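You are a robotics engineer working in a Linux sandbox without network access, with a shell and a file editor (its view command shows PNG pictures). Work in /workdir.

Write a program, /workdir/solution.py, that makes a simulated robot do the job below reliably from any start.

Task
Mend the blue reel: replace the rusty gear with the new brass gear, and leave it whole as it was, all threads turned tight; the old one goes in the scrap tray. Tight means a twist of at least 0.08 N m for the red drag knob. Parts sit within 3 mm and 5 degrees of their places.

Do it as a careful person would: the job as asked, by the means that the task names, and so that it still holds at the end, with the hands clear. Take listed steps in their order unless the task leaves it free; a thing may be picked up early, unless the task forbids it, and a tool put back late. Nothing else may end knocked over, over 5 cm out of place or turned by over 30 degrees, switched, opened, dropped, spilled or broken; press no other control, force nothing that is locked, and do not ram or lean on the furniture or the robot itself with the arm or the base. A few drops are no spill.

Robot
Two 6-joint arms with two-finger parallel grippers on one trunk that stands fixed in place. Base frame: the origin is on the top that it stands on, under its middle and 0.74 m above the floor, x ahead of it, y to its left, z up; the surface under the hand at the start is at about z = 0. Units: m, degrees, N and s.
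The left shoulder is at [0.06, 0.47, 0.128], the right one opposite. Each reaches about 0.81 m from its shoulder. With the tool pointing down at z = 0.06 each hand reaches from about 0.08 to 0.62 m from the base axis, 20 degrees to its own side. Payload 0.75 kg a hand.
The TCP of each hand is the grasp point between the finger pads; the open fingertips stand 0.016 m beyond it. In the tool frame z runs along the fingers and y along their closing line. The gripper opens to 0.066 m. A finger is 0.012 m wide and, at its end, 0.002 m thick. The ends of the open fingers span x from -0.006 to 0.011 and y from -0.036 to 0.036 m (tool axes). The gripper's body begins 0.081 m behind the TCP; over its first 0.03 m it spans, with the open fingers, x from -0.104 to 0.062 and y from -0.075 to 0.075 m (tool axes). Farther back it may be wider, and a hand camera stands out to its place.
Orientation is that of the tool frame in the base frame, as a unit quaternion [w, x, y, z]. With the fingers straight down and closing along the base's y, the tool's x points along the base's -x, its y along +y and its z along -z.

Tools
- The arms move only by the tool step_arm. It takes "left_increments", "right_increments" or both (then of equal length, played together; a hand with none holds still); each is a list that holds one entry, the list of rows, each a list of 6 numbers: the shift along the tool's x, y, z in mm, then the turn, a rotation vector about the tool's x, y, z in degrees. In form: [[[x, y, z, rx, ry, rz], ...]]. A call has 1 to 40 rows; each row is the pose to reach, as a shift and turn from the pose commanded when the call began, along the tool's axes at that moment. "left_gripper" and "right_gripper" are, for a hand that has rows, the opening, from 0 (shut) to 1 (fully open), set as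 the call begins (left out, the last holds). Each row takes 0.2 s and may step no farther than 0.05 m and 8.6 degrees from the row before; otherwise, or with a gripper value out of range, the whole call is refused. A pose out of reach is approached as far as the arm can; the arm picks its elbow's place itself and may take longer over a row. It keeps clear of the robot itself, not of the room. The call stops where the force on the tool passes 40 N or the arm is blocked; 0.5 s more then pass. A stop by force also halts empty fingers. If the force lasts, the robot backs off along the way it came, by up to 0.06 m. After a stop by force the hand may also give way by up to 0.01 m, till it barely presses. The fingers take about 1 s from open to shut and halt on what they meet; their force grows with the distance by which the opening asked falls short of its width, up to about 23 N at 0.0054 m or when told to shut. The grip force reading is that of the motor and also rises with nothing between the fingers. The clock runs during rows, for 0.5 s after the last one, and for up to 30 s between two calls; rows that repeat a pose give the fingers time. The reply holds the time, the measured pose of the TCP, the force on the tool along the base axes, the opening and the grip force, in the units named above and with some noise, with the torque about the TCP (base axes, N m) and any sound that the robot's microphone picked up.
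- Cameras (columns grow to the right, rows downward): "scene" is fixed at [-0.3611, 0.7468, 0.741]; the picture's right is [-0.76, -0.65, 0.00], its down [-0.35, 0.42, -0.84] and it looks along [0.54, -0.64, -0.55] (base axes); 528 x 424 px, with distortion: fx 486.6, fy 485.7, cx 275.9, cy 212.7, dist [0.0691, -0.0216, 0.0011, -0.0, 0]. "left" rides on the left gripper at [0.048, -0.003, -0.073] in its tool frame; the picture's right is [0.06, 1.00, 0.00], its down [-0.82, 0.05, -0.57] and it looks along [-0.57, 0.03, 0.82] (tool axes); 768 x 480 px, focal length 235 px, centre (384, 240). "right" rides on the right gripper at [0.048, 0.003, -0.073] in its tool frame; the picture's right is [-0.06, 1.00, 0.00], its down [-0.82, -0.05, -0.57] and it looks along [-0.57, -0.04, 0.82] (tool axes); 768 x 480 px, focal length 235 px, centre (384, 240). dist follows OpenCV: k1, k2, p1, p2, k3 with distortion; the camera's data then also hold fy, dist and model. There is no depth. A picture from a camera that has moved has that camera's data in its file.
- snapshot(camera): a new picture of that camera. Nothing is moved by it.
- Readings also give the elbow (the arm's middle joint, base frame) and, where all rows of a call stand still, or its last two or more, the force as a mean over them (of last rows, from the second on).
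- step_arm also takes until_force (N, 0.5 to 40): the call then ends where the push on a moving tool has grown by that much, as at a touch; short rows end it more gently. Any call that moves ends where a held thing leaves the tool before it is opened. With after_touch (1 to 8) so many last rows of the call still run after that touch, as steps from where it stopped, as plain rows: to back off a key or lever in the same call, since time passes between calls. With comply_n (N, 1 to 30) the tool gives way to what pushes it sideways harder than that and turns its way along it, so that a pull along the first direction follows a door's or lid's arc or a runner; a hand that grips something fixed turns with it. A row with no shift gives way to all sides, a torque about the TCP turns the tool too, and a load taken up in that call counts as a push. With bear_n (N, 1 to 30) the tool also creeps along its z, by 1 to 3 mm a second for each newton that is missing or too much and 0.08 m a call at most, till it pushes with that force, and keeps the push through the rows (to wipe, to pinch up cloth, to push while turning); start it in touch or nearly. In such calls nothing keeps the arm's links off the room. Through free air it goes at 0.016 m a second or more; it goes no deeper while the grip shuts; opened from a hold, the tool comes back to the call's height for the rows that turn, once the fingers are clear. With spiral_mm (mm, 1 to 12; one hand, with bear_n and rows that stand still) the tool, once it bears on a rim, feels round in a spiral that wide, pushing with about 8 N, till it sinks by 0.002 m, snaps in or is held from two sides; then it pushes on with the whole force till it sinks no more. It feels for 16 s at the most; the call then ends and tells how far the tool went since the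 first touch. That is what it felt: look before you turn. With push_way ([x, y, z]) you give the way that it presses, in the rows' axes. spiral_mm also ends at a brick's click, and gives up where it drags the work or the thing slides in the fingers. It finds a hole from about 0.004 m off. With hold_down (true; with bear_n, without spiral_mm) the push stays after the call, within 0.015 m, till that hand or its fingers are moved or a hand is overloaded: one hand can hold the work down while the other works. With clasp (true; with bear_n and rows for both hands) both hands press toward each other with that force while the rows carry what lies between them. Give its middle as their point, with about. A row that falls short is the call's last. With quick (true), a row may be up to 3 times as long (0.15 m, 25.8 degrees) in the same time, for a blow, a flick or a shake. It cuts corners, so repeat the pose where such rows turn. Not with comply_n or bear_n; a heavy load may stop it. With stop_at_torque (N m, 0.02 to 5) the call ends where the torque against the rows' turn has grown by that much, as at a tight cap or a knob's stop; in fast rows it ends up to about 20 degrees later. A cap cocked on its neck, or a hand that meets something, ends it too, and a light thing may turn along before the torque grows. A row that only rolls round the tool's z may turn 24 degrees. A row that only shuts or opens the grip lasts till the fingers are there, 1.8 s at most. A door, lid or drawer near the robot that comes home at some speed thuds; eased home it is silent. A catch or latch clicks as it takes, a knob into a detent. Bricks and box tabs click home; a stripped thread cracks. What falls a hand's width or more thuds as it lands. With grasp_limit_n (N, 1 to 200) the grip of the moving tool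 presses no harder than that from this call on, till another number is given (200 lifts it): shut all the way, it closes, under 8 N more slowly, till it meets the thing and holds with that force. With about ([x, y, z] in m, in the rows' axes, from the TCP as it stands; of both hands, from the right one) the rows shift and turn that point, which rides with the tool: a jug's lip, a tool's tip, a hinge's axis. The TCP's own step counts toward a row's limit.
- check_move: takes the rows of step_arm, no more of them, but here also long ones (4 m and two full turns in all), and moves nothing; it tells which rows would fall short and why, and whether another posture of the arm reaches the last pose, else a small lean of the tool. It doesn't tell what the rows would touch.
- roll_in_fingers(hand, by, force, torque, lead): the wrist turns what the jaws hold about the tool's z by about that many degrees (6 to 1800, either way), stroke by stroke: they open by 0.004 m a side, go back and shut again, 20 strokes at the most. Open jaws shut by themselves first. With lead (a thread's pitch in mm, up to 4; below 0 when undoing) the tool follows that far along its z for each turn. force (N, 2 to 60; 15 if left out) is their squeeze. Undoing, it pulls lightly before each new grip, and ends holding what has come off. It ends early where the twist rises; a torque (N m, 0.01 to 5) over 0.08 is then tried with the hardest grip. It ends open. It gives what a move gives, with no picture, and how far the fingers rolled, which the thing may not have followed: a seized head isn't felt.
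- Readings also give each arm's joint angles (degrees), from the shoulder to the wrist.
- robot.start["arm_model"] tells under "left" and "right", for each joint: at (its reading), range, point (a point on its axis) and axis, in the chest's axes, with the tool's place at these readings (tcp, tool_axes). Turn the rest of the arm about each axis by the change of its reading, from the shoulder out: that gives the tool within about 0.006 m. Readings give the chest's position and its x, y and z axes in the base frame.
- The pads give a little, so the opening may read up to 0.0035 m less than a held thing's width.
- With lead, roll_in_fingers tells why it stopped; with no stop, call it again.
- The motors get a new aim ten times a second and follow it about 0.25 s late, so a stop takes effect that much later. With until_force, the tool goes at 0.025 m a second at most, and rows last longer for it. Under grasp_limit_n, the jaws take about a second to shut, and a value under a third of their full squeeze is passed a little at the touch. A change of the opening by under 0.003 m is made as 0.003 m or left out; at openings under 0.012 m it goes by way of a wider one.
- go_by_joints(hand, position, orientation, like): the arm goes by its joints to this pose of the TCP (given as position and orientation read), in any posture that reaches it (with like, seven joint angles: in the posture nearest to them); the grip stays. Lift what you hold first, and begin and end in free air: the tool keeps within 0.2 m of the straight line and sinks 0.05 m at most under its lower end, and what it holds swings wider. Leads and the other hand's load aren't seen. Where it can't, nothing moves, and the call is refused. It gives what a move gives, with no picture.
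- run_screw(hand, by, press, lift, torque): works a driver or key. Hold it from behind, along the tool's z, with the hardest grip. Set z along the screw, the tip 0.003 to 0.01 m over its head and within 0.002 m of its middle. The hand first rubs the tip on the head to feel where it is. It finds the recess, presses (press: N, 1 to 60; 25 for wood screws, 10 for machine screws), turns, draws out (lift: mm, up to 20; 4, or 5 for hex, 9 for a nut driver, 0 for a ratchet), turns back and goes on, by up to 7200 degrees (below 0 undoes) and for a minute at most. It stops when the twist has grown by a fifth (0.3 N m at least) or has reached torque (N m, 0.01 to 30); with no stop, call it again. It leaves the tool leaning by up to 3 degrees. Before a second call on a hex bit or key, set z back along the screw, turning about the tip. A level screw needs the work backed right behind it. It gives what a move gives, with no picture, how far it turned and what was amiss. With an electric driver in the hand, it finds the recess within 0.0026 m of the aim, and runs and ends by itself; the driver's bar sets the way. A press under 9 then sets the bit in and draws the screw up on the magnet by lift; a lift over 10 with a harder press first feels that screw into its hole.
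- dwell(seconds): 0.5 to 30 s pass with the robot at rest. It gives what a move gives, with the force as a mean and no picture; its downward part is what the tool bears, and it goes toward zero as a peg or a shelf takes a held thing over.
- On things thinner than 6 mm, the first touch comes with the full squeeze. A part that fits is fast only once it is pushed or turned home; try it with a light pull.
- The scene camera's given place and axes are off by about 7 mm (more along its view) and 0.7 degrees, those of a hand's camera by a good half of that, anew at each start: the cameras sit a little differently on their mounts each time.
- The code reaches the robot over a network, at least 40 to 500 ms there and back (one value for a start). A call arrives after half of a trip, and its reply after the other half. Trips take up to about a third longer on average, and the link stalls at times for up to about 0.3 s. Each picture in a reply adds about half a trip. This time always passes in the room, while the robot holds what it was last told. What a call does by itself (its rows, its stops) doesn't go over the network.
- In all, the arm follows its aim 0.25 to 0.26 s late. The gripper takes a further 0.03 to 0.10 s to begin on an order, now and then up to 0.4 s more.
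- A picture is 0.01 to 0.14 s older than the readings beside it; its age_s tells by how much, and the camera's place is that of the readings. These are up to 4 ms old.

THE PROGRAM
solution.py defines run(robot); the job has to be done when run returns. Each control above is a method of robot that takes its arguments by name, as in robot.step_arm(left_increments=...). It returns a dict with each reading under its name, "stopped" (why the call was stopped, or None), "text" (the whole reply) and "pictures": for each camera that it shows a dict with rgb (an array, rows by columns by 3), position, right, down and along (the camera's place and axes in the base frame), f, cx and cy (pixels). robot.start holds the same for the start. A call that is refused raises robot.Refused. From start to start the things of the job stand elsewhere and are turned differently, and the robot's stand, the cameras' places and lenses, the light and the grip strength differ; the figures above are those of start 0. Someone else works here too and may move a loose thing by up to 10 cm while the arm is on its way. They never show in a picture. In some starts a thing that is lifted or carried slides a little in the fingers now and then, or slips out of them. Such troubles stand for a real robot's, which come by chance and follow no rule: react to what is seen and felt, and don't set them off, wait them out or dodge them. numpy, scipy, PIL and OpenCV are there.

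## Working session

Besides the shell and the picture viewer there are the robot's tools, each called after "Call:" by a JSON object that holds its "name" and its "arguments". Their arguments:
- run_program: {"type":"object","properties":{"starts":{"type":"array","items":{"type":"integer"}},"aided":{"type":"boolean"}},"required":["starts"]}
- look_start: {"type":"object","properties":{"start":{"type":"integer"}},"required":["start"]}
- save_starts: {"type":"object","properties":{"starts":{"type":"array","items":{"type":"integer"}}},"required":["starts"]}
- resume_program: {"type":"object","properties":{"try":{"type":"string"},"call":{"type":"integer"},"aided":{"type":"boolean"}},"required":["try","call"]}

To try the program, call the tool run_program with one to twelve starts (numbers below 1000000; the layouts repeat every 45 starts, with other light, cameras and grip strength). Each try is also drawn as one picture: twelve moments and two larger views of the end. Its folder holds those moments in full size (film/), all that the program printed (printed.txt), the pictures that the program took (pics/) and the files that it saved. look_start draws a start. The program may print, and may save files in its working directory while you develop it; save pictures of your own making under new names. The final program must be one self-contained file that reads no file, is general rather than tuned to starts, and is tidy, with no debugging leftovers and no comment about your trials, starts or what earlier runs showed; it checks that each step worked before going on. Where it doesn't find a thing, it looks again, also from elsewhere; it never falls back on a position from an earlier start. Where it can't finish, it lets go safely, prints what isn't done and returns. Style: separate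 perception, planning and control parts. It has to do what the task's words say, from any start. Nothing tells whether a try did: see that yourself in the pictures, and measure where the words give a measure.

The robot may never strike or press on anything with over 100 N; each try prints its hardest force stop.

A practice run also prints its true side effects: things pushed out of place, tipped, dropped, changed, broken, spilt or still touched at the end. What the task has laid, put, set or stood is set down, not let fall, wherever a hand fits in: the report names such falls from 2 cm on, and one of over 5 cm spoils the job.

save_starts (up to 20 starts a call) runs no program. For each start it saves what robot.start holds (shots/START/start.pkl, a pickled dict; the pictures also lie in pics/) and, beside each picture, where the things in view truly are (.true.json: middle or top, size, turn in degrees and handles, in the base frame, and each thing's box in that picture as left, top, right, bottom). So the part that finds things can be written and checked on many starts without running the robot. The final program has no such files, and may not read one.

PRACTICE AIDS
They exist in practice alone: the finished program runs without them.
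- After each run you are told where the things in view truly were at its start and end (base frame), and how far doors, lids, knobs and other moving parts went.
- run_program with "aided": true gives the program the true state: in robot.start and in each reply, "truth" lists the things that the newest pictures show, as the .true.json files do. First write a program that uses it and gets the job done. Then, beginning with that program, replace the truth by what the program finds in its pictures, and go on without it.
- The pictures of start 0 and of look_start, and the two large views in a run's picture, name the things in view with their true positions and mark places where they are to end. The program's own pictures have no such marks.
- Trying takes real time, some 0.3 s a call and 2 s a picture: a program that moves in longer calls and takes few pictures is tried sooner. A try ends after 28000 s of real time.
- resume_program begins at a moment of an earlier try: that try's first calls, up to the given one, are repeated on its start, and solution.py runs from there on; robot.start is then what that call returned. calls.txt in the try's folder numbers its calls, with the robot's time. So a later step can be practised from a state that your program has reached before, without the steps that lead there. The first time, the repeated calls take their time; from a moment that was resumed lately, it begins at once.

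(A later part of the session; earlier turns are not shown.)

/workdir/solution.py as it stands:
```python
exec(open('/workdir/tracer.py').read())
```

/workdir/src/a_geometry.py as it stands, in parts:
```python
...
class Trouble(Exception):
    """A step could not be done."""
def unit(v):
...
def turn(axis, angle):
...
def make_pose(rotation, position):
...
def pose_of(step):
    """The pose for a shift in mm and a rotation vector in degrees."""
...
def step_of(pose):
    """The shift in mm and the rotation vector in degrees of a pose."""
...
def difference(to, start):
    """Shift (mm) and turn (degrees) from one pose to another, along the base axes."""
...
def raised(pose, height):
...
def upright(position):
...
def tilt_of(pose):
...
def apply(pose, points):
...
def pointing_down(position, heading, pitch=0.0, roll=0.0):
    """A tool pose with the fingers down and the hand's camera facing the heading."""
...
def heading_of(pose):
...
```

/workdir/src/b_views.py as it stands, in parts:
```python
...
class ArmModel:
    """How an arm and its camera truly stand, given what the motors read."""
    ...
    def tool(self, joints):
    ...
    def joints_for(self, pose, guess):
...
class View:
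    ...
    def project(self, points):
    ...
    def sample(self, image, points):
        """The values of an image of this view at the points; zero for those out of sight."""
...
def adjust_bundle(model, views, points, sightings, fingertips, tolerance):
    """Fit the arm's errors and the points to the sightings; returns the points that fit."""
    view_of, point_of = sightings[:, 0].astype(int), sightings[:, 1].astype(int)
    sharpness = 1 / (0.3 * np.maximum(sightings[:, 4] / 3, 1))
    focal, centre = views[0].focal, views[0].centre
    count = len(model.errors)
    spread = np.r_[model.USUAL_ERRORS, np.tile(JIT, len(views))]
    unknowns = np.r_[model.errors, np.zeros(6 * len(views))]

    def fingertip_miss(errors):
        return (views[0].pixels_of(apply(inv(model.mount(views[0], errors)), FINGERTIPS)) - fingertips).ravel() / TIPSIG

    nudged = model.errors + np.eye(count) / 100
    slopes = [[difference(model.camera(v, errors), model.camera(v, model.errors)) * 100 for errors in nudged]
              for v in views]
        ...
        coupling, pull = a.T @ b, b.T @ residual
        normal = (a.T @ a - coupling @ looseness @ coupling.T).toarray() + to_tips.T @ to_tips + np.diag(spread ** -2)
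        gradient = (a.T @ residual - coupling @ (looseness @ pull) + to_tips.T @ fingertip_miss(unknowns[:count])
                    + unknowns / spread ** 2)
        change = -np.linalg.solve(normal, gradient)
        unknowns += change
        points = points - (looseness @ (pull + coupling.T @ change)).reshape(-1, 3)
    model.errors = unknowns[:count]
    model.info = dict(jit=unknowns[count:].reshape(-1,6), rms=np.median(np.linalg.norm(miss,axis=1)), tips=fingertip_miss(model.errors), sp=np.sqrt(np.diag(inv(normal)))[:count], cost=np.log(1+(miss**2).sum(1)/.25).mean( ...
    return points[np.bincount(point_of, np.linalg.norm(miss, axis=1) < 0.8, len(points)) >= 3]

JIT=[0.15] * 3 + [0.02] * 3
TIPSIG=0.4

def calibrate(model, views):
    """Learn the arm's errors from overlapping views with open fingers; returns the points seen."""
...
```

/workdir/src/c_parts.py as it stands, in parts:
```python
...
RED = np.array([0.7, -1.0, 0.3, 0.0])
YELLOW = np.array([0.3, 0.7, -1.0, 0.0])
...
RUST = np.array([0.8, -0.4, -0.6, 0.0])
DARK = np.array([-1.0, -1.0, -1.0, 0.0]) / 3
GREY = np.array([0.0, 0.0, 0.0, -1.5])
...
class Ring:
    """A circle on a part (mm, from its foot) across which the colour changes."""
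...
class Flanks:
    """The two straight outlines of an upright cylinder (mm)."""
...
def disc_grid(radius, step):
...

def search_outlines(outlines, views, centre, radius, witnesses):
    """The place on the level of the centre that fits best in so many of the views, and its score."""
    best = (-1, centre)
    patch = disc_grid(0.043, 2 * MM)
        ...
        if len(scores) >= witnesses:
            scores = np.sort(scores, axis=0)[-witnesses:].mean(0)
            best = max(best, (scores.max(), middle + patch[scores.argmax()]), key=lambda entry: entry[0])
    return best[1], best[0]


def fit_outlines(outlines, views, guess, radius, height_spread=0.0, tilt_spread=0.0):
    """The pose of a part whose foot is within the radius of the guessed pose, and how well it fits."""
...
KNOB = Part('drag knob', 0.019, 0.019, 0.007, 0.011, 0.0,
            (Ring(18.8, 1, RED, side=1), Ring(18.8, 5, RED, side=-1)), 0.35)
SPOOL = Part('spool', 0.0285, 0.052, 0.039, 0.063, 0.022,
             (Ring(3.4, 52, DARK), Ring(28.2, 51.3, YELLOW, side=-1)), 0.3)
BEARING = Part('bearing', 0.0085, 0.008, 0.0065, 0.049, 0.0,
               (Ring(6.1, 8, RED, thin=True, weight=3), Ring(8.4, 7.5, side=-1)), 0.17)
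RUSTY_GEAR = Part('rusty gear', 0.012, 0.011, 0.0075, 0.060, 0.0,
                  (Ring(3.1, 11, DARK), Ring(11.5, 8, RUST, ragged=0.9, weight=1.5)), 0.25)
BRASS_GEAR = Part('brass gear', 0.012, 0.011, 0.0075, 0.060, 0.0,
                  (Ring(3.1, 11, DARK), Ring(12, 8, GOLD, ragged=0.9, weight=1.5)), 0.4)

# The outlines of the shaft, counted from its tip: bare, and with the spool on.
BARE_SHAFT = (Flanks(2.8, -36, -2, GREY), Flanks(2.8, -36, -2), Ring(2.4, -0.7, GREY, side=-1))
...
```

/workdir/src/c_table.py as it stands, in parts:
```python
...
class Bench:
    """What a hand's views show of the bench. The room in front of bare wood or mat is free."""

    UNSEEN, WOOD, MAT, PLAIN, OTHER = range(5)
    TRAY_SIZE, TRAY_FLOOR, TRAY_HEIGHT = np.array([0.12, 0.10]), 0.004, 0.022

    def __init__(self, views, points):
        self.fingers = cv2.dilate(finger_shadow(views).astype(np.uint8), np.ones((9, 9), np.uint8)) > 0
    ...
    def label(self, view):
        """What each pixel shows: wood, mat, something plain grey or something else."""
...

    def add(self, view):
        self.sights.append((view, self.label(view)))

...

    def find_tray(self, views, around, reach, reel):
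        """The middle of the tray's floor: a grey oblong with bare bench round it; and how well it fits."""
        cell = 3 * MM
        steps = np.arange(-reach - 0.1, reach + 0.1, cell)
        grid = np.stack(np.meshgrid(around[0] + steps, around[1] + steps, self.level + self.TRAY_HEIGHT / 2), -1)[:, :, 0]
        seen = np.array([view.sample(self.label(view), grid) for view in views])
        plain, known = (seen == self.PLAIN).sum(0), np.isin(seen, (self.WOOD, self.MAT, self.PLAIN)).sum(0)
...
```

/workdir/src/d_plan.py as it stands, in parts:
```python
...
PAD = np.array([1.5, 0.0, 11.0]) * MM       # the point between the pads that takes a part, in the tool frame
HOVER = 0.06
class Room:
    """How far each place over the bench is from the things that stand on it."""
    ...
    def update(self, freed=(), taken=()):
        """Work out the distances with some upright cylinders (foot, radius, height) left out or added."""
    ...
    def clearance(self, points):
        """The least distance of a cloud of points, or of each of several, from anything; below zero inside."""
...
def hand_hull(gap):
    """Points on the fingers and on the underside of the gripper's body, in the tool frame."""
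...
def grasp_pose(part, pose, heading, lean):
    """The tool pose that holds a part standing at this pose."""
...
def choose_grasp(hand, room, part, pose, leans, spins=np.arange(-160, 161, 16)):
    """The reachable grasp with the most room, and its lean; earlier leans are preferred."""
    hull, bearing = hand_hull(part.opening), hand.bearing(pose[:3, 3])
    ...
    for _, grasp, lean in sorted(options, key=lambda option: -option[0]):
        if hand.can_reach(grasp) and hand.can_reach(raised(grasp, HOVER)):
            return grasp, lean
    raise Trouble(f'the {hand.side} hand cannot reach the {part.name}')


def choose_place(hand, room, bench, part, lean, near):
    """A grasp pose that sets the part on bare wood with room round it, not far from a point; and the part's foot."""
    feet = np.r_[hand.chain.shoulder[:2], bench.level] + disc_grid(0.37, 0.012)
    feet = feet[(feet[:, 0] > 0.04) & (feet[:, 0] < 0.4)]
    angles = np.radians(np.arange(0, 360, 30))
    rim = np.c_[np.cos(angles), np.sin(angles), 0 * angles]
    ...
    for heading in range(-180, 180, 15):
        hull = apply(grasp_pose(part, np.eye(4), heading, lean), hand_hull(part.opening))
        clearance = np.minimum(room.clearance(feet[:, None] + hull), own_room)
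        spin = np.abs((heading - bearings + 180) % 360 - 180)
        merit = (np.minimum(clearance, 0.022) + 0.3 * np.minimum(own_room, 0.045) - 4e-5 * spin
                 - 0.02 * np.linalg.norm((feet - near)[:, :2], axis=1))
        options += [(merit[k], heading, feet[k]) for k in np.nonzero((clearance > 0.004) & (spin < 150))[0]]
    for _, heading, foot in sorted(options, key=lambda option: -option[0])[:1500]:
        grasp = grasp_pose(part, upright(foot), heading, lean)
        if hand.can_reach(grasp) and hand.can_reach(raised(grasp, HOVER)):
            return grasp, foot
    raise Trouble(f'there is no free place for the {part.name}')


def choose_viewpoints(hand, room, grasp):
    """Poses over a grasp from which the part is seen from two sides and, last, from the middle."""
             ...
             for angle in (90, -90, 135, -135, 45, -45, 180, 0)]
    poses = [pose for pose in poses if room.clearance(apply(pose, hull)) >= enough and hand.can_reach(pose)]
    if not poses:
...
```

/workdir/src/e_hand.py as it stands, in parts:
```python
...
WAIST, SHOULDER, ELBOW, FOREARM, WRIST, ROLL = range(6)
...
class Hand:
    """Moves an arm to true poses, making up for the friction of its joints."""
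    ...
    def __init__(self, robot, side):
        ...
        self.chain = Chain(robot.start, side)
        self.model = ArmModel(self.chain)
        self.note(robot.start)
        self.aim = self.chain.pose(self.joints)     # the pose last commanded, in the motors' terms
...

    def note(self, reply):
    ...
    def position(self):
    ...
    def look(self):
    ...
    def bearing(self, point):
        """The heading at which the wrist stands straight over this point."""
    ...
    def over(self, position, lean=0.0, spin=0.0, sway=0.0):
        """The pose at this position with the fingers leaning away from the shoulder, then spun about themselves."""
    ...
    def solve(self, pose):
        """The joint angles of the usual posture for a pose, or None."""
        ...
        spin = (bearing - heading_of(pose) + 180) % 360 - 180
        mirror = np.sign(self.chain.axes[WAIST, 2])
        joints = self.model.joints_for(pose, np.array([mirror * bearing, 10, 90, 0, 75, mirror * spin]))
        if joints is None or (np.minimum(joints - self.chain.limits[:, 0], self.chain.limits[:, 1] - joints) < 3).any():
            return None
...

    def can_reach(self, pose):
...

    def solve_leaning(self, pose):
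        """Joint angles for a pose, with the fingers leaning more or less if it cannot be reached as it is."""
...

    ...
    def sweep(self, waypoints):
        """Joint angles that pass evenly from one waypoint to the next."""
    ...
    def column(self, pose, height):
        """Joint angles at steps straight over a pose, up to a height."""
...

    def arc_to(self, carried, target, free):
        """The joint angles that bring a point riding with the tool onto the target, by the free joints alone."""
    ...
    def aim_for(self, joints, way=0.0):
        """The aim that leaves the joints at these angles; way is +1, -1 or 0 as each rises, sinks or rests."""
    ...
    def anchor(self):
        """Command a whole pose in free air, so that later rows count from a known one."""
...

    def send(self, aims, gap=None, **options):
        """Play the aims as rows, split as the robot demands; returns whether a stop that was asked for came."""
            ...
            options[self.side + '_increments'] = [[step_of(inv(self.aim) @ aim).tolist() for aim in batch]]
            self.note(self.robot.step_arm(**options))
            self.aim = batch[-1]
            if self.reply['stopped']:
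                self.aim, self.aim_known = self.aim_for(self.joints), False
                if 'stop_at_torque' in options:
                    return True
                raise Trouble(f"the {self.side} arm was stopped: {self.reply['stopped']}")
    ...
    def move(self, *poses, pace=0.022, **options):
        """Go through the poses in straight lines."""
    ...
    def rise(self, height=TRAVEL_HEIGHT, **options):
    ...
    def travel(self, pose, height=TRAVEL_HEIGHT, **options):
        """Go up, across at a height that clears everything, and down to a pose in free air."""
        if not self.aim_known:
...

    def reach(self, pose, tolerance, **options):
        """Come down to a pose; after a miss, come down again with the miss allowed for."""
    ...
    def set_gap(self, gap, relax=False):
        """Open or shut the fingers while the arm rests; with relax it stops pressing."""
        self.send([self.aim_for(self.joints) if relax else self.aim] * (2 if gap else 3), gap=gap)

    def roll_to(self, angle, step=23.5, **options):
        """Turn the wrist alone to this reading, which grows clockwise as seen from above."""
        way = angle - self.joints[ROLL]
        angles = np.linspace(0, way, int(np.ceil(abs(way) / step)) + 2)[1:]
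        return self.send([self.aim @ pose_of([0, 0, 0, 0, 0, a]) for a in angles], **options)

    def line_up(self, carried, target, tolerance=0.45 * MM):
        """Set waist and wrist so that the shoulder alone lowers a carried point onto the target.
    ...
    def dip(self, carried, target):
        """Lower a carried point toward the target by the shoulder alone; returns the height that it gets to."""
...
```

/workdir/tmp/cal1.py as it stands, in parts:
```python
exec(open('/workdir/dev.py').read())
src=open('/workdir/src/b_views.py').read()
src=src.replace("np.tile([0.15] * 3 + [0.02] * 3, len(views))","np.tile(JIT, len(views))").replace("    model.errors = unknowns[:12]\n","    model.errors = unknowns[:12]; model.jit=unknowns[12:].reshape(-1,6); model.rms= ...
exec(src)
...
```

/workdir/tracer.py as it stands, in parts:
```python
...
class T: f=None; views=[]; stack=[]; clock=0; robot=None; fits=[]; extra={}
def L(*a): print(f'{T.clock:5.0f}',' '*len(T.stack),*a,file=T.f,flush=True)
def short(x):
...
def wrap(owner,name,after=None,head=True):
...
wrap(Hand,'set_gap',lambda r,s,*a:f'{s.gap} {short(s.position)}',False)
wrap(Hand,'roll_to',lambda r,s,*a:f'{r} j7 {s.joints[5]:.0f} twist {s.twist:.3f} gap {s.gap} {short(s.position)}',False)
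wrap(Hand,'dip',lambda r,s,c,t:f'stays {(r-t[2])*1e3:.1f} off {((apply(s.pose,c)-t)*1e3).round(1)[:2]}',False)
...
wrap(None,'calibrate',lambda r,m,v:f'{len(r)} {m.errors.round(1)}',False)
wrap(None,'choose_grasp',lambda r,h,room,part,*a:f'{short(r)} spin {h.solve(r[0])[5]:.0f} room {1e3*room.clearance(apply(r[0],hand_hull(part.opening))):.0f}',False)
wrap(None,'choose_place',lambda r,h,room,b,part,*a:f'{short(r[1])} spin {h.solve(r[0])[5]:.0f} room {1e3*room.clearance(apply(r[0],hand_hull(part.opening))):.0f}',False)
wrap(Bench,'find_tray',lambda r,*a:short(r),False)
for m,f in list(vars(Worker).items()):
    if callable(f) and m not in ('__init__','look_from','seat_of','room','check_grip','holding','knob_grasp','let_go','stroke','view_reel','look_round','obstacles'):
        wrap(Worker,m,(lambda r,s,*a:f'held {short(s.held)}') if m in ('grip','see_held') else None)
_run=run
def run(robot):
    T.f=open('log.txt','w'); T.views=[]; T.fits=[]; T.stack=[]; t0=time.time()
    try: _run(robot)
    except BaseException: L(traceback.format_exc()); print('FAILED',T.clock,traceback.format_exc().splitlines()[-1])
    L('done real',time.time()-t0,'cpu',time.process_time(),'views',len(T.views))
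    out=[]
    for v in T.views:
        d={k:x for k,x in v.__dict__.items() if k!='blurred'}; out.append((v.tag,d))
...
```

View /workdir/tmp/a.png

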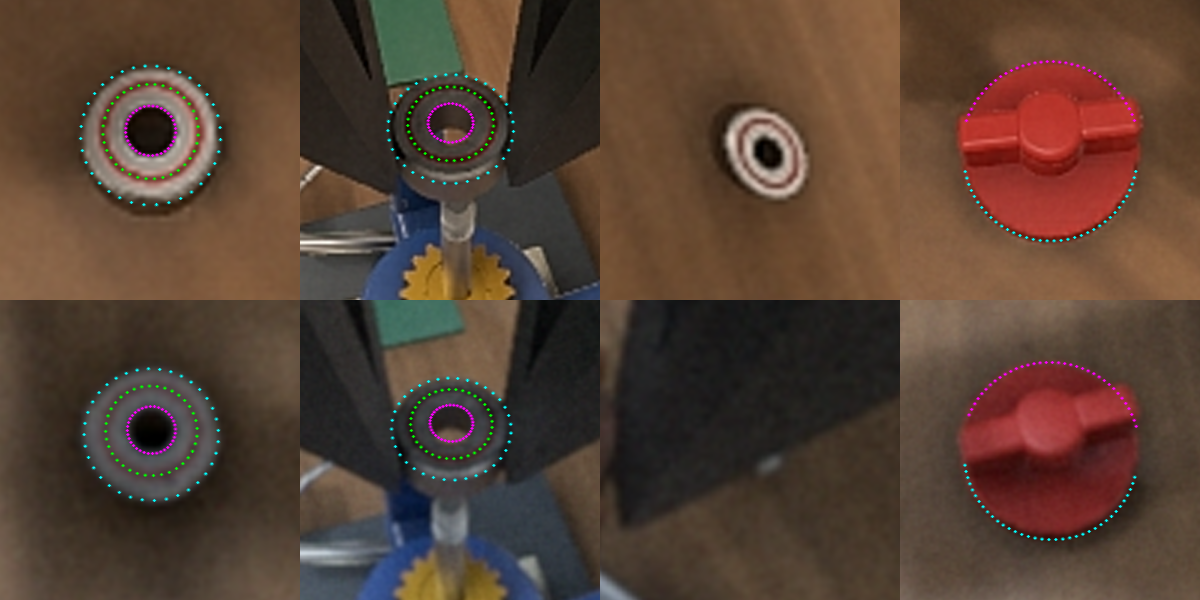

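```bash
cd /workdir && mkdir -p old && cp -r src old/src_019 && python3 - <<'E'
def sub(p,a,b):
    s=open(p).read(); assert s.count(a)==1,(p,a,s.count(a)); open(p,'w').write(s.replace(a,b))
# ---- b_views tidy
p='src/b_views.py'
sub(p,"np.tile(JIT, len(views))","np.tile([0.15] * 3 + [0.02] * 3, len(views))")
sub(p," / TIPSIG"," / 0.4")
s=open(p).read()
s=''.join(l for l in s.splitlines(True) if 'model.info' not in l).replace("JIT=[0.15] * 3 + [0.02] * 3\nTIPSIG=0.4\n","")
open(p,'w').write(s)
# ---- parts
p='src/c_parts.py'
sub(p,"DARK = np","WARM = np.array([0.6, 0.2, -0.8, 0.0])\nDARK = np")
sub(p,"""(Ring(6.1, 8, RED, thin=True, weight=3), Ring(8.4, 7.5, side=-1)), 0.17)""",
"""(Ring(3.1, 8, DARK), Ring(5.9, 8, RED, thin=True), Ring(8.5, 7.5, GREY, side=-1),
                Ring(8.5, 7.5, side=-1, weight=0.5)), 0.28)""")
sub(p,"def search_outlines(outlines, views, centre, radius, witnesses):","def search_outlines(outlines, views, centre, radius, witnesses, shunned=()):")
sub(p,"""            scores = np.sort(scores, axis=0)[-witnesses:].mean(0)
""","""            scores = np.sort(scores, axis=0)[-witnesses:].mean(0)
            for place in shunned:
                scores[np.linalg.norm((middle + patch - place)[:, :2], axis=1) < 0.012] = 0
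""")
s=open(p).read(); s=s[:s.index("# The outlines of the shaft, counted")]+'''# Outlines on the reel, counted from the shaft's tip. Each landmark is the uppermost thing when so many
# parts are fitted (the rotor's nut, a gear, the bearing, the spool, the knob), with its good fit.
SHAFT_TIP = (Flanks(2.8, -10, -2, GREY), Flanks(2.8, -10, -2), Ring(2.4, -0.7, GREY, side=-1), Ring(2.4, -0.7, side=-1))
LANDMARKS = (((Ring(5.75, -62, WARM),), 0.33),
             ((Ring(12.8, -55, WARM, ragged=0.9),), 0.42),
             ((Ring(8.8, -42.5, GREY), Ring(5.9, -42, RED, thin=True)), 0.15),
             ((Ring(28.2, -11.7, YELLOW, side=-1),), 0.27),
             ((Ring(18.8, -10, RED, side=1), Ring(18.8, -6, RED, side=-1)), 0.35))
WHOLE = len(LANDMARKS) - 1


@dataclass
class Reel:
    """The reel as last seen."""
    count: int              # how many parts are on the shaft
    tip: np.ndarray         # the shaft's tip
    axis: np.ndarray        # the point at the tip's height over the middle of the uppermost part
    lift: float             # how far the knob stands over its seat


def read_reel(views, tip, radius):
    """What close views show of the reel, whose shaft's tip is expected within a radius; or None."""
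    for count in range(WHOLE, -1, -1):
        outlines, good_fit = LANDMARKS[count]
        play = 3 * MM * (count == WHOLE)
        pose, score = fit_outlines(outlines, views, upright(tip + play * UP), radius, play)
        if score > good_fit:
            axis = np.r_[pose[:2, 3], tip[2]]
            if count == WHOLE:
                return Reel(count, axis, axis, pose[2, 3] - tip[2])
            pose, score = fit_outlines(SHAFT_TIP, views, pose, 3 * MM)
            return Reel(count, pose[:3, 3] if score > 0.22 else axis, axis, 0.0)
    return None


def spool_is_lifted(view, tip, height):
    """Whether a view shows the spool at this height over its seat rather than on it."""
    lifted, seated = (fit_outlines(LANDMARKS[WHOLE - 1][0], [view], upright(tip + way * UP), 2 * MM)[1] for way in (height, 0))
    return lifted > seated


'''
open(p,'w').write(s)
# ---- table
p='src/c_table.py'
sub(p,'''    def find_tray(self, views, around, reach, reel):
        """The middle of the tray's floor: a grey oblong with bare bench round it; and how well it fits."""
''','''    def label_beyond(self, view, point):
        """The labels of the rows of a view that lie over a point, such as the edge of a held part."""
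        labels = self.label(view)
        labels[max(int(view.project(point)[1]), 0):] = self.UNSEEN
        return labels

    def find_tray(self, sights, around, reach, reel):
        """The middle of the tray's floor: a grey oblong with bare bench round it; and how well it fits."""
''')
sub(p,"[view.sample(self.label(view), grid) for view in views]","[view.sample(labels, grid) for view, labels in sights]")
sub(p,"np.array([0.12, 0.10]), 0.004, 0.022\n","np.array([0.12, 0.10]), 0.004, 0.022\n    GOOD_TRAY_FIT = 0.45\n")
# ---- plan
p='src/d_plan.py'
sub(p,"""        if hand.can_reach(grasp) and hand.can_reach(raised(grasp, HOVER)):
            return grasp, lean
""","""        if hand.can_go_down_to(grasp):
            return grasp, lean
""")
sub(p,'''def choose_place(hand, room, bench, part, lean, near):
    """A grasp pose that sets the part on bare wood with room round it, not far from a point; and the part's foot."""
    feet = np.r_[hand.chain.shoulder[:2], bench.level] + disc_grid(0.37, 0.012)
    feet = feet[(feet[:, 0] > 0.04) & (feet[:, 0] < 0.4)]
''','''def choose_place(hand, room, bench, part, leans):
    """A foot for the part on bare wood near the hand, and a heading at which the hand has room with these leans."""
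    feet = disc_grid(0.42, 0.012)
    feet = feet[np.linalg.norm(feet, axis=1) > 0.19 + 0.0018 * max(leans)] + np.r_[hand.chain.shoulder[:2], bench.level]
    feet = feet[(feet[:, 0] > 0.04) & (feet[:, 0] < 0.4)]
''')
sub(p,"""        hull = apply(grasp_pose(part, np.eye(4), heading, lean), hand_hull(part.opening))
""","""        hull = np.concatenate([apply(grasp_pose(part, np.eye(4), heading, lean), hand_hull(part.opening)) for lean in leans])
""")
sub(p,"(feet - near)[:, :2]","(feet - hand.position)[:, :2]")
sub(p,"""        grasp = grasp_pose(part, upright(foot), heading, lean)
        if hand.can_reach(grasp) and hand.can_reach(raised(grasp, HOVER)):
            return grasp, foot
""","""        if all(hand.can_go_down_to(grasp_pose(part, upright(foot), heading, lean)) for lean in leans):
            return foot, heading
""")
sub(p,">= enough and hand.can_reach(pose)]",">= enough and hand.can_go_to(pose)]")
# ---- hand
p='src/e_hand.py'
sub(p,'''    def solve_leaning(self, pose):''','''    def can_go_to(self, pose):
        """Whether the pose is in reach and the way there keeps clear of the robot itself."""
        if not self.can_reach(pose):
            return False
        try:
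            rows = self.rows_for([self.aim_for(joints) for joints in self.route(pose)[::-3][::-1]])
            return 'fall short' not in self.robot.check_move(**{self.side + '_increments': [rows]})['text']
        except (Trouble, self.robot.Refused):
            return False

    def can_go_down_to(self, grasp):
        """Whether a grasp can be made from above, with some room to spare toward the shoulder."""
        nearer = upright(turn('z', self.bearing(grasp[:3, 3])) @ [-0.008, 0, 0]) @ grasp
        return self.can_reach(grasp) and self.can_reach(raised(grasp, HOVER)) and self.can_go_to(nearer)

    def solve_leaning(self, pose):''')
sub(p,'''    def arc_to(self''','''    def route(self, pose, height=TRAVEL_HEIGHT):
        """Joint angles that go up, across at a height that clears everything, and down to a pose."""
        up = [self.joints] + self.column(self.pose, height)
        down = self.column(pose, height)[::-1] + [self.solve_leaning(pose)]
        return [joints for leg in (up, [up[-1], down[0]], down) if len(leg) > 1 for joints in self.sweep(leg)]

    def arc_to(self''')
sub(p,'''    def send(self''','''    def rows_for(self, aims):
        """The aims as rows, whose turns go on counting beyond half a turn."""
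        rows = [np.zeros(6)]
        for aim in aims:
            row = step_of(inv(self.aim) @ aim)
            other_way = np.r_[row[:3], row[3:] - 360 * unit(row[3:] + 1e-9)]
            rows.append(min(row, other_way, key=lambda option: np.linalg.norm(option - rows[-1])))
        return [row.tolist() for row in rows[1:]]

    def send(self''')
sub(p,'''            self.note(self.robot.step_arm(**options))
''','''            try:
                self.note(self.robot.step_arm(**options))
            except self.robot.Refused as refusal:
                raise Trouble(f'a move of the {self.side} arm was refused: {refusal}') from refusal
''')
sub(p,'''                if 'stop_at_torque' in options:
''','''                if 'stop_at_torque' in options and 'torque' in self.reply['stopped']:
''')
s=open(p).read(); a=s.index('        """Go up, across at a height that clears everything, and down to a pose in free air."""'); b=s.index("    def reach(")
s=s[:a]+'''        """Go by the route to a pose in free air."""
        if not self.aim_known:
            self.rise(height)
            self.anchor()
        route = self.route(pose, height)
        self.play(route, **options)
        if np.linalg.norm(self.model.tool(route[-1])[:3, 3] - self.position) > 4 * MM:
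            self.anchor()

'''+s[b:]
s=s.replace('''        """Open or shut the fingers while the arm rests; with relax it stops pressing."""
        self.send([self.aim_for(self.joints) if relax else self.aim] * (2 if gap else 3), gap=gap)
''','''        """Open or shut the fingers while the arm rests; with relax it stops pressing and creeping."""
        self.send([self.aim_for(self.joints) if relax else self.aim] * 3, gap=gap)
''')
s=s.replace('''    def roll_to(self, angle, step=23.5, **options):
        """Turn the wrist alone to this reading, which grows clockwise as seen from above."""
        way = angle - self.joints[ROLL]
        angles = np.linspace(0, way, int(np.ceil(abs(way) / step)) + 2)[1:]
        return self.send([self.aim @ pose_of([0, 0, 0, 0, 0, a]) for a in angles], **options)
''','''    def roll_by(self, angle, step=23.5, **options):
        """Turn the wrist alone, clockwise as seen from above; returns whether a stop that was asked for came."""
        angles = np.linspace(0, angle, int(np.ceil(abs(angle) / step)) + 2)[1:]
        return self.send([self.aim @ pose_of([0, 0, 0, 0, 0, a]) for a in angles], **options)

    def roll_to(self, angle, **options):
        return self.roll_by(angle - self.mirror * self.joints[ROLL], **options)
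''')
s=s.replace("""        mirror = np.sign(self.chain.axes[WAIST, 2])
        joints = self.model.joints_for(pose, np.array([mirror * bearing, 10, 90, 0, 75, mirror * spin]))
""","""        joints = self.model.joints_for(pose, np.array([self.mirror * bearing, 10, 90, 0, 75, self.mirror * spin]))
""").replace("""        self.model = ArmModel(self.chain)
""","""        self.mirror = np.sign(self.chain.axes[WAIST, 2])
        self.model = ArmModel(self.chain)
""")
open(p,'w').write(s)
E
cat > src/f_worker.py <<'E'
# =============================================================================
# Control: what one hand can do with the parts
# =============================================================================

# Viewpoints over each half of the bench: x, y, z, lean, spin and sway.
SURVEY = {'right': [(0.21, -0.36, 0.29, -20, 0, 0), (0.13, -0.30, 0.28, -10, 55, 10), (0.22, -0.22, 0.29, 22, 0, 0),
                    (0.28, -0.28, 0.30, 0, -75, -10), (0.27, -0.15, 0.31, 10, -70, 8), (0.12, -0.18, 0.27, -5, 60, -8)],
          'left': [(0.24, 0.37, 0.27, -20, 0, 0), (0.11, 0.28, 0.26, -25, 0, 8), (0.14, 0.17, 0.26, 10, -55, 10),
                   (0.29, 0.25, 0.27, 0, 65, -10), (0.30, 0.14, 0.30, 15, 55, 0), (0.28, 0.06, 0.30, 25, -30, -8),
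                   (0.22, 0.10, 0.28, 15, -70, 0)]}
# Viewpoints round the knob: back toward the shoulder, up, lean and spin.
ROUND_KNOB = {'right': [(0.0, 0.075, 0, 75), (0.03, 0.06, 20, 0), (0.0, 0.075, -8, -75), (0.0, 0.05, 0, 0)],
              'left': [(0.03, 0.075, 25, 60), (0.03, 0.075, 25, -60), (0.01, 0.075, 30, -20), (0.02, 0.055, 22, 0)]}
REST = {'right': (0.22, -0.36, 0.29), 'left': (0.24, 0.36, 0.28)}
BENCH_MIDDLE = np.array([0.18, 0.0, 0.0])
KNOB_HEIGHT = 0.16          # of the knob's foot over the bench, on the whole reel
STROKE = 165                # how far the wrist rolls to either side
STROKE_LEAD = 0.9 * MM      # how far the knob travels in one stroke
TIGHT_TWIST = 0.2           # N m as read, well over the 0.08 asked for with the wrist's friction on top
DIP_PATTERN = [(0, 0), (1.8, 0), (-1.8, 0), (0, 1.8), (0, -1.8), (2, 2), (-2, -2), (2, -2), (-2, 2), (3.6, 0), (-3.6, 0)]


@dataclass
class Place:
    """Where a part lies on the bench."""
    foot: np.ndarray
    heading: float = None   # that of the hand, if it has set the part down there


class Worker:
    """One hand with what it has seen. Each hand measures for itself, as the arms' errors differ."""

    def __init__(self, robot, side):
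        self.hand = Hand(robot, side)
        self.bench = self.points = None
        self.tip = None         # the shaft's tip
        self.reel = None        # the reel as last seen, till it is touched again
        self.lean = 0           # how far the fingers must lean to work at the reel
        self.places = {}        # the parts that lie on the bench
        self.lost = {}          # where missing parts last were
        self.shunned = []       # places that turned out to be of no use
        self.load = None        # the part that the fingers carry freely
        self.held = None        # its pose in the tool frame
        self.held_lean = 0

    # ---- looking

    def look_from(self, pose, height=Hand.TRAVEL_HEIGHT):
        self.hand.travel(pose, height, gap=Hand.FULL_GAP)
        return self.hand.look()

    def look_round(self, shift=(0, 0, 0)):
        hand = self.hand
        return [self.look_from(hand.over(np.add(viewpoint[:3], shift), *viewpoint[3:])) for viewpoint in SURVEY[hand.side]]

    def survey(self, other=None):
        """Calibrate the arm, map the bench and find the reel; the other hand's points help with the map."""
        hand, views = self.hand, []
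        for shift in ((0, 0, 0), (-0.02, 0.02, 0.02), (0.01, -0.02, 0.03)):
            views += self.look_round(shift)
            points = calibrate(hand.model, views)
            knob, score = search_outlines(KNOB.outlines, views, BENCH_MIDDLE + KNOB_HEIGHT * UP, 0.25, 3)
            if len(points) >= 20 and score > KNOB.good_fit:
                break
        else:
            raise Trouble(f'the {hand.side} camera does not find the reel')
        back = -turn('z', hand.bearing(knob))[:, 0]
        near = [self.look_from(hand.over(knob + way * back + up * UP, lean, spin), 0.2)
                for way, up, lean, spin in ROUND_KNOB[hand.side]]
        self.points = calibrate(hand.model, views + near)
        knob, score = fit_outlines(KNOB.outlines, near, upright(knob), 0.012, 0.004)
        if score < KNOB.good_fit:
            raise Trouble(f'the {hand.side} camera does not make out the drag knob')
        self.tip = knob[:3, 3] + KNOB.seat * UP
        self.lean = next(lean for lean in (0, 22, 28, 34)
                         if lean == 34 or hand.can_reach(hand.over(self.tip + 0.07 * UP, lean - 2)))
        borrowed = np.zeros((0, 3)) if other is None else other.points[other.points[:, 2] > 0.015] + self.tip - other.tip
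        self.bench = Bench(views + near, np.r_[self.points, borrowed])

    def view_reel(self, height):
        """Three views of the shaft from between the open fingers, which stand this high over its tip."""
        hand = self.hand
        pose = raised(hand.over(self.tip, self.lean) @ upright([0, 0, -0.015]), height) @ pose_of([0, 0, 0, 0, 0, -45])
        at_reel = np.linalg.norm((hand.position - self.tip)[:2]) < 0.02
        views = [self.look_from(pose, pose[2, 3] if at_reel else Hand.TRAVEL_HEIGHT)]
        for angle in (90, -45):
            hand.roll_by(angle)
            views.append(hand.look())
        return views

    def see_reel(self):
        """The reel as it is now. It lies loose in its cradle, so it is measured anew after each touch."""
        for height, radius in ((0.02, 0.008), (0.03, 0.025), (0.02, 0.008), (0.08, 0.11), (0.02, 0.012)):
            if self.reel is None:
                reel = read_reel(self.view_reel(height), self.tip, radius)
                if reel:
                    self.tip, self.reel = reel.tip, reel if height < 0.025 else None
        if self.reel is None:
            raise Trouble(f'the {self.hand.side} camera does not make out the reel')
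        return self.reel

    def room(self, freed=(), apart_from=None):
        """The room over the bench, with the parts that lie there."""
        room = Room(self.bench)
        room.update(freed, [(place.foot, part.radius + 0.002, part.height)
                            for part, place in self.places.items() if part is not apart_from]
                    + [(foot, 0.012, 0.012) for foot in self.shunned])
        return room

    def spot(self, part, views, centre, radius):
        """Note the part's place if the views show it on the bench near a point."""
        foot, score = search_outlines(part.outlines, views, np.r_[centre[:2], self.bench.level], radius, 2, self.shunned)
        if score > part.good_fit:
            self.places[part] = Place(foot)
        return part in self.places

    def spot_anywhere(self, part, views):
        return self.spot(part, views, (BENCH_MIDDLE + REST[self.hand.side]) / 2, 0.35)

    def search(self, part):
        """Look for a part round its last place first, then everywhere; returns whether it was found."""
        hand = self.hand
        if part in self.lost:
            centre = self.lost.pop(part)
            views = [self.look_from(hand.over(np.r_[centre[:2], 0.23], 0, spin)) for spin in (70, 0, -70)]
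            self.bench.add(views)
            if self.spot(part, views, centre, 0.13):
                return True
        views = self.look_round()
        self.bench.add(views)
        return self.spot_anywhere(part, views)

    def examine(self, part, place, grasp, room):
        """The pose of a part on the bench, measured from close above a grasp."""
        poses = choose_viewpoints(self.hand, room, grasp)
        views = [self.look_from(poses[0])]
        for pose in poses[1:]:
            self.hand.move(pose)
            views.append(self.hand.look())
        pose, score = fit_outlines(part.outlines, views, upright(place.foot), 0.012, 0.003 * (place.heading is None))
        if part is BRASS_GEAR:
            leaning, score = fit_outlines(part.outlines, views, pose, 0.003, 0.002, 8)
            pose = leaning if tilt_of(leaning) > 6 else pose
        if score < part.good_fit:
            self.shunned.append(place.foot)
            raise Trouble(f'the {part.name} is not where it was')
        return pose

    def see_held(self):
        """Measure where the load sits between the fingers; returns the camera's place in the tool frame."""
        view = self.hand.look()
        pose, score = fit_outlines(self.load.outlines, [view], self.hand.pose @ self.held, 0.007)
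        if score < 0.7 * self.load.good_fit:
            raise Trouble(f'the {self.load.name} does not sit in the fingers as it should')
        self.held = inv(self.hand.pose) @ pose
        return apply(inv(self.hand.pose), view.position)

    def find_tray(self):
        """The middle of the tray's floor as it stands now, seen past the load."""
        hand, bench = self.hand, self.bench
        tray, _ = bench.find_tray(bench.sights, BENCH_MIDDLE, 0.4, self.tip)
        for spin, reach in ((0, 0.12), (0, 0.12), (70, 0.25), (-70, 0.25), (0, 0.25)):
            beyond = turn('z', hand.bearing(tray) - spin) @ [0.03, 0, 0]
            hand.travel(hand.over(np.r_[(tray + beyond)[:2], 0.24], 5, spin), 0.24)
            view = hand.look()
            edge = apply(hand.pose, PAD + [self.load.radius + 0.006, 0, 0.008])
            found, score = bench.find_tray([(view, bench.label_beyond(view, edge))], tray, reach, self.tip)
            if score > bench.GOOD_TRAY_FIT:
                if np.linalg.norm(found - tray) < 0.02:
                    return found
                tray = found
        raise Trouble('the scrap tray is not to be seen')

    # ---- taking

    def holds(self, part):
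        return abs(self.hand.gap - (2 * part.radius - 1.3 * MM)) < 2.5 * MM

    def check_grip(self, part):
        if not self.holds(part):
            raise Trouble(f'the fingers do not hold the {part.name}')

    def grip(self, part, foot, heading, lean, tolerance):
        hand = self.hand
        hand.reach(grasp_pose(part, upright(foot), heading, lean), tolerance, gap=part.opening)
        hand.set_gap(0, relax=True)
        self.check_grip(part)
        self.held, self.held_lean = inv(hand.pose) @ upright(foot), lean

    def take_from_bench(self, part):
        """Pick a part up; returns whether it is held so that it can go onto the shaft."""
        hand, place = self.hand, self.places.pop(part)
        self.lost[part] = place.foot
        room = self.room([(place.foot, part.radius + 0.01, part.height + 0.02)])
        if place.heading is None:
            grasp, lean = choose_grasp(hand, room, part, upright(place.foot), (self.lean, 0, -15, 22))
            if grasp is None:
                self.shunned.append(place.foot)
                raise Trouble(f'the {hand.side} hand cannot reach the {part.name}')
        else:
            grasp, lean = grasp_pose(part, upright(place.foot), place.heading, self.lean), self.lean
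        pose = self.examine(part, place, grasp, room)
        foot = apply(pose, part.hold * UP) - part.hold * UP
        hand.move(raised(grasp_pose(part, upright(foot), heading_of(grasp), lean), 0.03), gap=part.opening)
        self.grip(part, foot, heading_of(grasp), lean, 2.2 * MM)
        self.load = part
        hand.move(raised(hand.pose, HOVER))
        self.check_grip(part)
        return lean == self.lean and tilt_of(pose) == 0

    def take_from_shaft(self, part):
        """Draw the uppermost part off the shaft."""
        hand, reel = self.hand, self.see_reel()
        foot = (reel.tip if part is SPOOL else reel.axis) + (reel.lift - part.seat) * UP
        self.reel, self.lost[part] = None, self.tip
        self.grip(part, foot, hand.bearing(self.tip), self.lean, 1.6 * MM)
        gripped = hand.pose
        if part is KNOB:
            hand.move(raised(gripped, 0.01), pace=0.005)
            if spool_is_lifted(hand.look(), self.tip, hand.position[2] - gripped[2, 3]):
                hand.move(gripped, pace=0.005)
                raise Trouble('the drag knob is still on its thread')
        hand.move(raised(gripped, self.tip[2] + 0.018 - foot[2]), pace=0.009)
        self.check_grip(part)
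        self.load = part

    # ---- putting

    def holding(self, point, target, rotation):
        """The tool pose with this rotation that brings a point of the held part to the target."""
        return make_pose(rotation, target - rotation @ apply(self.held, point))

    def let_go(self, spare):
        """Open the fingers by so much."""
        self.hand.set_gap(self.hand.gap + spare, relax=True)
        self.load = None

    def set_down(self, foot, heading):
        """Lower the load until it is borne, and let go; returns its foot."""
        hand, part = self.hand, self.load
        down = self.holding(np.zeros(3), foot, grasp_pose(part, np.eye(4), heading, self.held_lean)[:3, :3])
        self.lost[part] = (foot + hand.position) / 2
        hand.travel(raised(down, HOVER))
        self.lost[part] = foot
        self.check_grip(part)
        hand.move(raised(down, 0.012))
        hand.move(raised(down, -0.004), pace=0.005)
        reached = apply(hand.pose, self.held[:3, 3])
        if reached[2] > foot[2] + 0.012:
            self.shunned.append(foot)
            raise Trouble(f'something lies where the {part.name} should go')
        self.let_go(0.012)
        hand.move(raised(hand.pose, 0.025), pace=0.01)
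        return np.r_[reached[:2], foot[2]]

    def put_aside(self):
        part = self.load
        foot, heading = choose_place(self.hand, self.room(), self.bench, part, {self.held_lean, self.lean})
        self.places[part] = Place(self.set_down(foot, heading), heading)

    def put_in_tray(self):
        hand, part, tray = self.hand, self.load, self.find_tray()
        grasp, _ = choose_grasp(hand, self.room([(tray, 0.085, 0.12)]), part, upright(tray), (self.held_lean, -10, -20))
        if grasp is None:
            raise Trouble('the scrap tray is out of reach')
        self.held_lean = _
        foot = self.set_down(tray, heading_of(grasp))
        view = self.look_from(raised(grasp, HOVER), HOVER)
        if fit_outlines(part.outlines, [view], upright(foot), 0.02)[1] < part.good_fit:
            raise Trouble(f'the {part.name} is not to be seen in the tray')

    def thread_on(self):
        """Find the shaft's tip with the load's bore and slip the bore over it."""
        hand, part = self.hand, self.load
        mouth = part.mouth * UP
        rotation = grasp_pose(part, np.eye(4), hand.bearing(self.tip), self.lean)[:3, :3]
        outward, sideways = turn('z', hand.bearing(self.tip))[:, :2].T
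        self.lost[part] = (self.tip + hand.position) / 2
        hand.travel(self.holding(np.zeros(3), self.tip + 0.018 * UP, rotation))
        self.reel, self.lost[part] = None, self.tip
        self.check_grip(part)
        camera = self.see_held()

        # Set down beside the bore first: that tells how high the part is held.
        carried, beside = apply(self.held, mouth), self.tip + 0.0045 * sideways
        hand.move(self.holding(mouth, beside + 0.008 * UP, rotation), pace=0.01)
        excess = hand.dip(carried, beside - 0.006 * UP) - self.tip[2] + 0.4 * MM
        if excess < -0.004:
            raise Trouble(f'the {part.name} does not meet the shaft')
        sight = hand.pose[:3, :3] @ (apply(self.held, part.height / 2 * UP) - camera)
        self.held = inv(hand.pose) @ upright(-sight * excess / sight[2]) @ hand.pose @ self.held
        carried = apply(self.held, mouth)

        for along, across in DIP_PATTERN:
            target = self.tip + (along * outward + across * sideways) * MM
            hand.move(raised(hand.pose, 0.011), self.holding(mouth, target + 0.007 * UP, rotation), pace=0.008)
            hand.line_up(carried, target)
            if hand.dip(carried, target - 0.007 * UP) < self.tip[2] - 0.0027:
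                self.load = None
                return
        raise Trouble(f'the {part.name} does not go onto the shaft')

    def slide_home(self, part):
        """Slide the held part down the shaft to its seat."""
        hand, seat = self.hand, self.tip[2] - part.seat
        for push in (0.002, 0.005, 0.009):
            hand.move(raised(hand.pose, seat - push - apply(hand.pose, self.held[:3, 3])[2]), pace=0.006)
            if apply(hand.pose, self.held[:3, 3])[2] < seat + 0.002:
                return
        raise Trouble(f'the {part.name} sticks on the shaft')

    def leave_reel(self):
        """Let go of what is on the shaft and rise clear of it."""
        self.let_go(0.014)
        self.hand.move(raised(self.hand.pose, max(self.tip[2] + 0.035 - self.hand.position[2], 0.005)), pace=0.014)

    def put_on_shaft(self):
        part = self.load
        self.thread_on()
        if part is not KNOB:
            self.slide_home(part)
        self.leave_reel()

    # ---- the drag knob

    def take_knob(self, lift, angle):
        """Grip the knob, which stands so far over its seat, with the wrist on its axis and rolled to an angle."""
        hand = self.hand
        hand.set_gap(2 * KNOB.radius + 0.012)
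        hand.roll_to(angle)
        grasp = make_pose(hand.pose[:3, :3], self.tip + (lift - KNOB.seat + KNOB.hold + PAD[2]) * UP)
        miss = difference(hand.pose, grasp)[:3]
        amiss = np.linalg.norm(miss[:2]) > 1.9 or abs(miss[2]) > 1.7
        if amiss:
            hand.move(raised(grasp, 0.012), pace=0.008)
            hand.reach(grasp, 1.4 * MM)
        hand.set_gap(0, relax=amiss)
        self.reel = None
        self.check_grip(KNOB)

    def unscrew_knob(self, least_strokes):
        """Turn the knob until it has risen to the end of its thread."""
        thread = 6 * MM
        for _ in range(3):
            lift = self.see_reel().lift
            for stroke in range(max(int((thread - lift) / STROKE_LEAD) + 2, least_strokes)):
                self.take_knob(min(lift + stroke * STROKE_LEAD, thread), STROKE)
                self.hand.roll_to(-STROKE)
            self.leave_reel()
            if self.see_reel().lift > thread - MM:
                return
        raise Trouble('the drag knob does not come loose')

    def run_knob_down(self):
        """Screw the knob on, slowly toward the end, until its twist rises."""
        lift = self.see_reel().lift
        for _ in range(int(lift / STROKE_LEAD) + 3):
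            self.take_knob(max(lift, 0), -STROKE)
            if self.hand.roll_to(STROKE, step=23.5 if lift > 2.5 * MM else 6, stop_at_torque=0.12):
                break
            lift -= STROKE_LEAD
        self.leave_reel()

    def tighten_knob(self):
        """Turn the knob by small steps until it is tight; returns whether it became so."""
        self.take_knob(self.see_reel().lift, -30)
        tight = False
        for _ in range(40):
            self.hand.roll_by(1.3)
            tight = self.hand.twist > TIGHT_TWIST
            if tight:
                break
        self.hand.set_gap(2 * KNOB.radius + 0.004)
        self.leave_reel()
        return tight

    # ---- after a step

    def recover(self):
        """Get back to empty fingers in free air: a load is set aside, a part on the shaft is left there."""
        self.reel = None
        if self.load and self.holds(self.load):
            self.hand.rise()
            self.put_aside()
        else:
            self.let_go(0.014 if self.hand.gap > 0.002 else 0)
        self.hand.rise()

    def rest(self):
        self.reel = None
        self.hand.travel(self.hand.over(REST[self.hand.side], -10), gap=None if self.load else Hand.FULL_GAP)


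E
cat > src/g_job.py <<'E'
# =============================================================================
# The job
# =============================================================================

OLD_PARTS = (RUSTY_GEAR, BEARING, SPOOL, KNOB)
NEW_PARTS = (BRASS_GEAR, BEARING, SPOOL, KNOB)


class Repair:
    """The stages of the job. Each looks how things stand, so it can be begun again after a trouble."""

    ATTEMPTS = 8

    def __init__(self, robot):
        self.right, self.left = Worker(robot, 'right'), Worker(robot, 'left')
        self.busy = self.left
        self.scrapped = False

    def use(self, worker):
        """Go on with this hand; the other one is parked first."""
        if worker is not self.busy:
            self.busy.rest()
            self.busy = worker
        return worker

    def finder(self, part):
        """The hand that knows or finds where the part lies."""
        for worker in sorted((self.right, self.left), key=lambda one: (part not in one.places, part not in one.lost)):
            if part in worker.places or self.use(worker).search(part):
                return self.use(worker)
        for worker in (self.right, self.left):
            worker.shunned.clear()
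        raise Trouble(f'the {part.name} is not to be seen')

    def survey(self):
        if self.right.bench is None:
            self.use(self.right).survey()
        self.use(self.left).survey(self.right)
        self.left.spot_anywhere(BRASS_GEAR, [view for view, _ in self.left.bench.sights])

    def strip_reel(self):
        right = self.use(self.right)
        while count := right.see_reel().count:
            part = OLD_PARTS[count - 1]
            if part is KNOB:
                right.unscrew_knob(2)
            right.take_from_shaft(part)
            if part is RUSTY_GEAR:
                right.put_in_tray()
                self.scrapped = True
            else:
                right.put_aside()

    def scrap_rusty_gear(self):
        if not self.scrapped:
            worker = self.finder(RUSTY_GEAR)
            worker.take_from_bench(RUSTY_GEAR)
            worker.put_in_tray()

    def build_reel(self):
        while (count := self.use(self.right).see_reel().count) < WHOLE:
            part = NEW_PARTS[count]
            worker = self.finder(part)
            worker.see_reel()
            if not worker.take_from_bench(part):
                worker.put_aside()
                worker.take_from_bench(part)
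            worker.put_on_shaft()

    def screw_knob_tight(self):
        right = self.use(self.right)
        right.run_knob_down()
        if right.see_reel().lift > 2 * MM:
            raise Trouble('the drag knob has not gone all the way down')
        if not right.tighten_knob():
            raise Trouble('the drag knob is not tight yet')
        if right.see_reel().count < WHOLE:
            raise Trouble('the drag knob is not on the reel')

    def persist(self, stage):
        """Do a stage, beginning it again after each trouble; returns whether it got done."""
        for attempt in range(self.ATTEMPTS):
            try:
                if attempt:
                    self.busy.recover()
                stage()
                return True
            except Trouble as trouble:
                print(f'Trouble: {trouble}.')
        return False

    def withdraw(self):
        """Leave the work with empty hands clear of everything."""
        if self.busy.load or self.busy.reel is None:
            self.busy.recover()
        self.busy.rest()


def run(robot):
    repair = Repair(robot)
    stages = [('find the reel', repair.survey),
              ('take the reel apart', repair.strip_reel),
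              ('put the rusty gear in the scrap tray', repair.scrap_rusty_gear),
              ('put the reel together with the brass gear', repair.build_reel),
              ('turn the drag knob tight', repair.screw_knob_tight)]
    while stages and repair.persist(stages[0][1]):
        stages.pop(0)
    repair.persist(repair.withdraw)
    print('Not done: ' + '; '.join(name for name, _ in stages) + '.' if stages else 'The reel is mended.')
E
python3 - <<'E'
def sub(p,a,b):
    s=open(p).read(); assert s.count(a)==1,(p,a,s.count(a)); open(p,'w').write(s.replace(a,b))
sub('src/d_plan.py',"    raise Trouble(f'the {hand.side} hand cannot reach the {part.name}')\n","    return None, None\n")
sub('src/d_plan.py','and its lean; earlier leans are preferred.','and its lean; earlier leans are preferred. None if there is none.')
sub('src/c_table.py',"""    def add(self, view):
        self.sights.append((view, self.label(view)))""","""    def add(self, views):
        self.sights += [(view, self.label(view)) for view in views]""")
sub('src/f_worker.py',"""        grasp, _ = choose_grasp(hand, self.room([(tray, 0.085, 0.12)]), part, upright(tray), (self.held_lean, -10, -20))
""","""        grasp, lean = choose_grasp(hand, self.room([(tray, 0.085, 0.12)]), part, upright(tray), (self.held_lean, -10, -20))
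""")
sub('src/f_worker.py',"self.held_lean = _\n","self.held_lean = lean\n")
sub('src/f_worker.py','''    def room(self, freed=(), apart_from=None):''','''    def room(self, freed=()):''')
sub('src/f_worker.py','''[(place.foot, part.radius + 0.002, part.height)
                            for part, place in self.places.items() if part is not apart_from]''','''[(place.foot, part.radius + 0.002, part.height) for part, place in self.places.items()]''')
p='tracer.py'
sub(p,"wrap(Hand,'roll_to'","wrap(Hand,'roll_by'")
sub(p,"""lambda r,h,room,part,*a:f'{short(r)} spin""","""lambda r,h,room,part,*a:'none' if r[0] is None else f'{short(r)} spin""")
sub(p,"""lambda r,h,room,b,part,*a:f'{short(r[1])} spin {h.solve(r[0])[5]:.0f} room {1e3*room.clearance(apply(r[0],hand_hull(part.opening))):.0f}',False)""","""lambda r,h,room,b,part,leans:f'{short(r)} room {1e3*room.clearance(apply(grasp_pose(part,upright(r[0]),r[1],max(leans)),hand_hull(part.opening))):.0f}',False)
wrap(None,'read_reel',lambda r,*a:r and f'count {r.count} tip {short(r.tip)} axis {short(r.axis)} lift {r.lift*1e3:.1f}',False)""")
sub(p,"'holding','knob_grasp','let_go','stroke','view_reel','look_round','obstacles')","'holding','holds','let_go','view_reel','look_round','take_knob')")
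sub(p,"_run=run\n","""_run=run
_init=Repair.__init__
def init(s,r): _init(s,r); T.job=s
Repair.__init__=init
""")
sub(p,"    try: _run(robot)\n","    try:\n        _run(robot)\n        import os\n        if os.path.exists('/workdir/after.py'): exec(open('/workdir/after.py').read(),globals())\n")
E
cat > after.py <<'E'
# development only: how much twist it takes to undo the knob
w=T.job.right
if w.see_reel().count==4:
    w.take_knob(w.see_reel().lift,30); tw=[]
    for _ in range(24): w.hand.roll_by(-.5); tw.append(round(float(w.hand.twist),2))
    L('UNDO',tw); w.leave_reel(); w.rest()
E
cat src/[a-y]_*.py > tmp/all.py; python3 -m pyflakes tmp/all.py; python3 tmp/all.py; cat solution.py
```

```text
exec(open('/workdir/tracer.py').read())
python3.13: No module named pyflakes
```

```bash
cd /workdir && python3 - <<'E'
def sub(p,a,b):
    s=open(p).read(); assert s.count(a)==1,(p,a,s.count(a)); open(p,'w').write(s.replace(a,b))
sub('src/f_worker.py',"make_pose(hand.pose[:3, :3], self.tip + (lift - KNOB.seat + KNOB.hold + PAD[2]) * UP)","pointing_down(self.tip + (lift - KNOB.seat + KNOB.hold + PAD[2]) * UP, heading_of(hand.pose))")
E
cat > tmp/names.py <<'E'
import ast,builtins,sys,glob
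src=''.join(open(f).read() for f in sorted(glob.glob('/workdir/src/[a-y]_*.py'))); t=ast.parse(src)
defs={n.id for n in ast.walk(t) if isinstance(n,ast.Name) and isinstance(n.ctx,ast.Store)}|{n.name for n in ast.walk(t) if isinstance(n,(ast.FunctionDef,ast.ClassDef,ast.ExceptHandler))}|{n.arg for n in ast.walk(t) if isinstance(n,ast.arg)}|{(a.asname or a.name) for n in ast.walk(t) if isinstance(n,(ast.Import,ast.ImportFrom)) for a in n.names}
used={n.id for n in ast.walk(t) if isinstance(n,ast.Name) and isinstance(n.ctx,ast.Load)}
attrs={n.attr for n in ast.walk(t) if isinstance(n,ast.Attribute) and isinstance(n.ctx,ast.Load)}
own={n.attr for n in ast.walk(t) if isinstance(n,ast.Attribute) and isinstance(n.ctx,ast.Store)}
print('undefined',used-defs-set(dir(builtins))); print('unused',(defs|own)-used-attrs)
print('attrs?',{n.attr for n in ast.walk(t) if isinstance(n,ast.Attribute) and isinstance(n.ctx,ast.Load) and (isinstance(n.value,ast.Name) and n.value.id in('self','hand','bench','worker','right','part','reel','place') or isinstance(n.value,ast.Attribute) and n.value.attr in('hand','bench','busy','left','right','load'))}-defs-own)
print('long',[i+1 for i,l in enumerate(src.splitlines()) if len(l)>125], len(src.splitlines()))
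E
python3 tmp/names.py
```

```text
undefined set()
unused {None, 'run', '__init__', '_'}
attrs? set()
long [593] 1590
```

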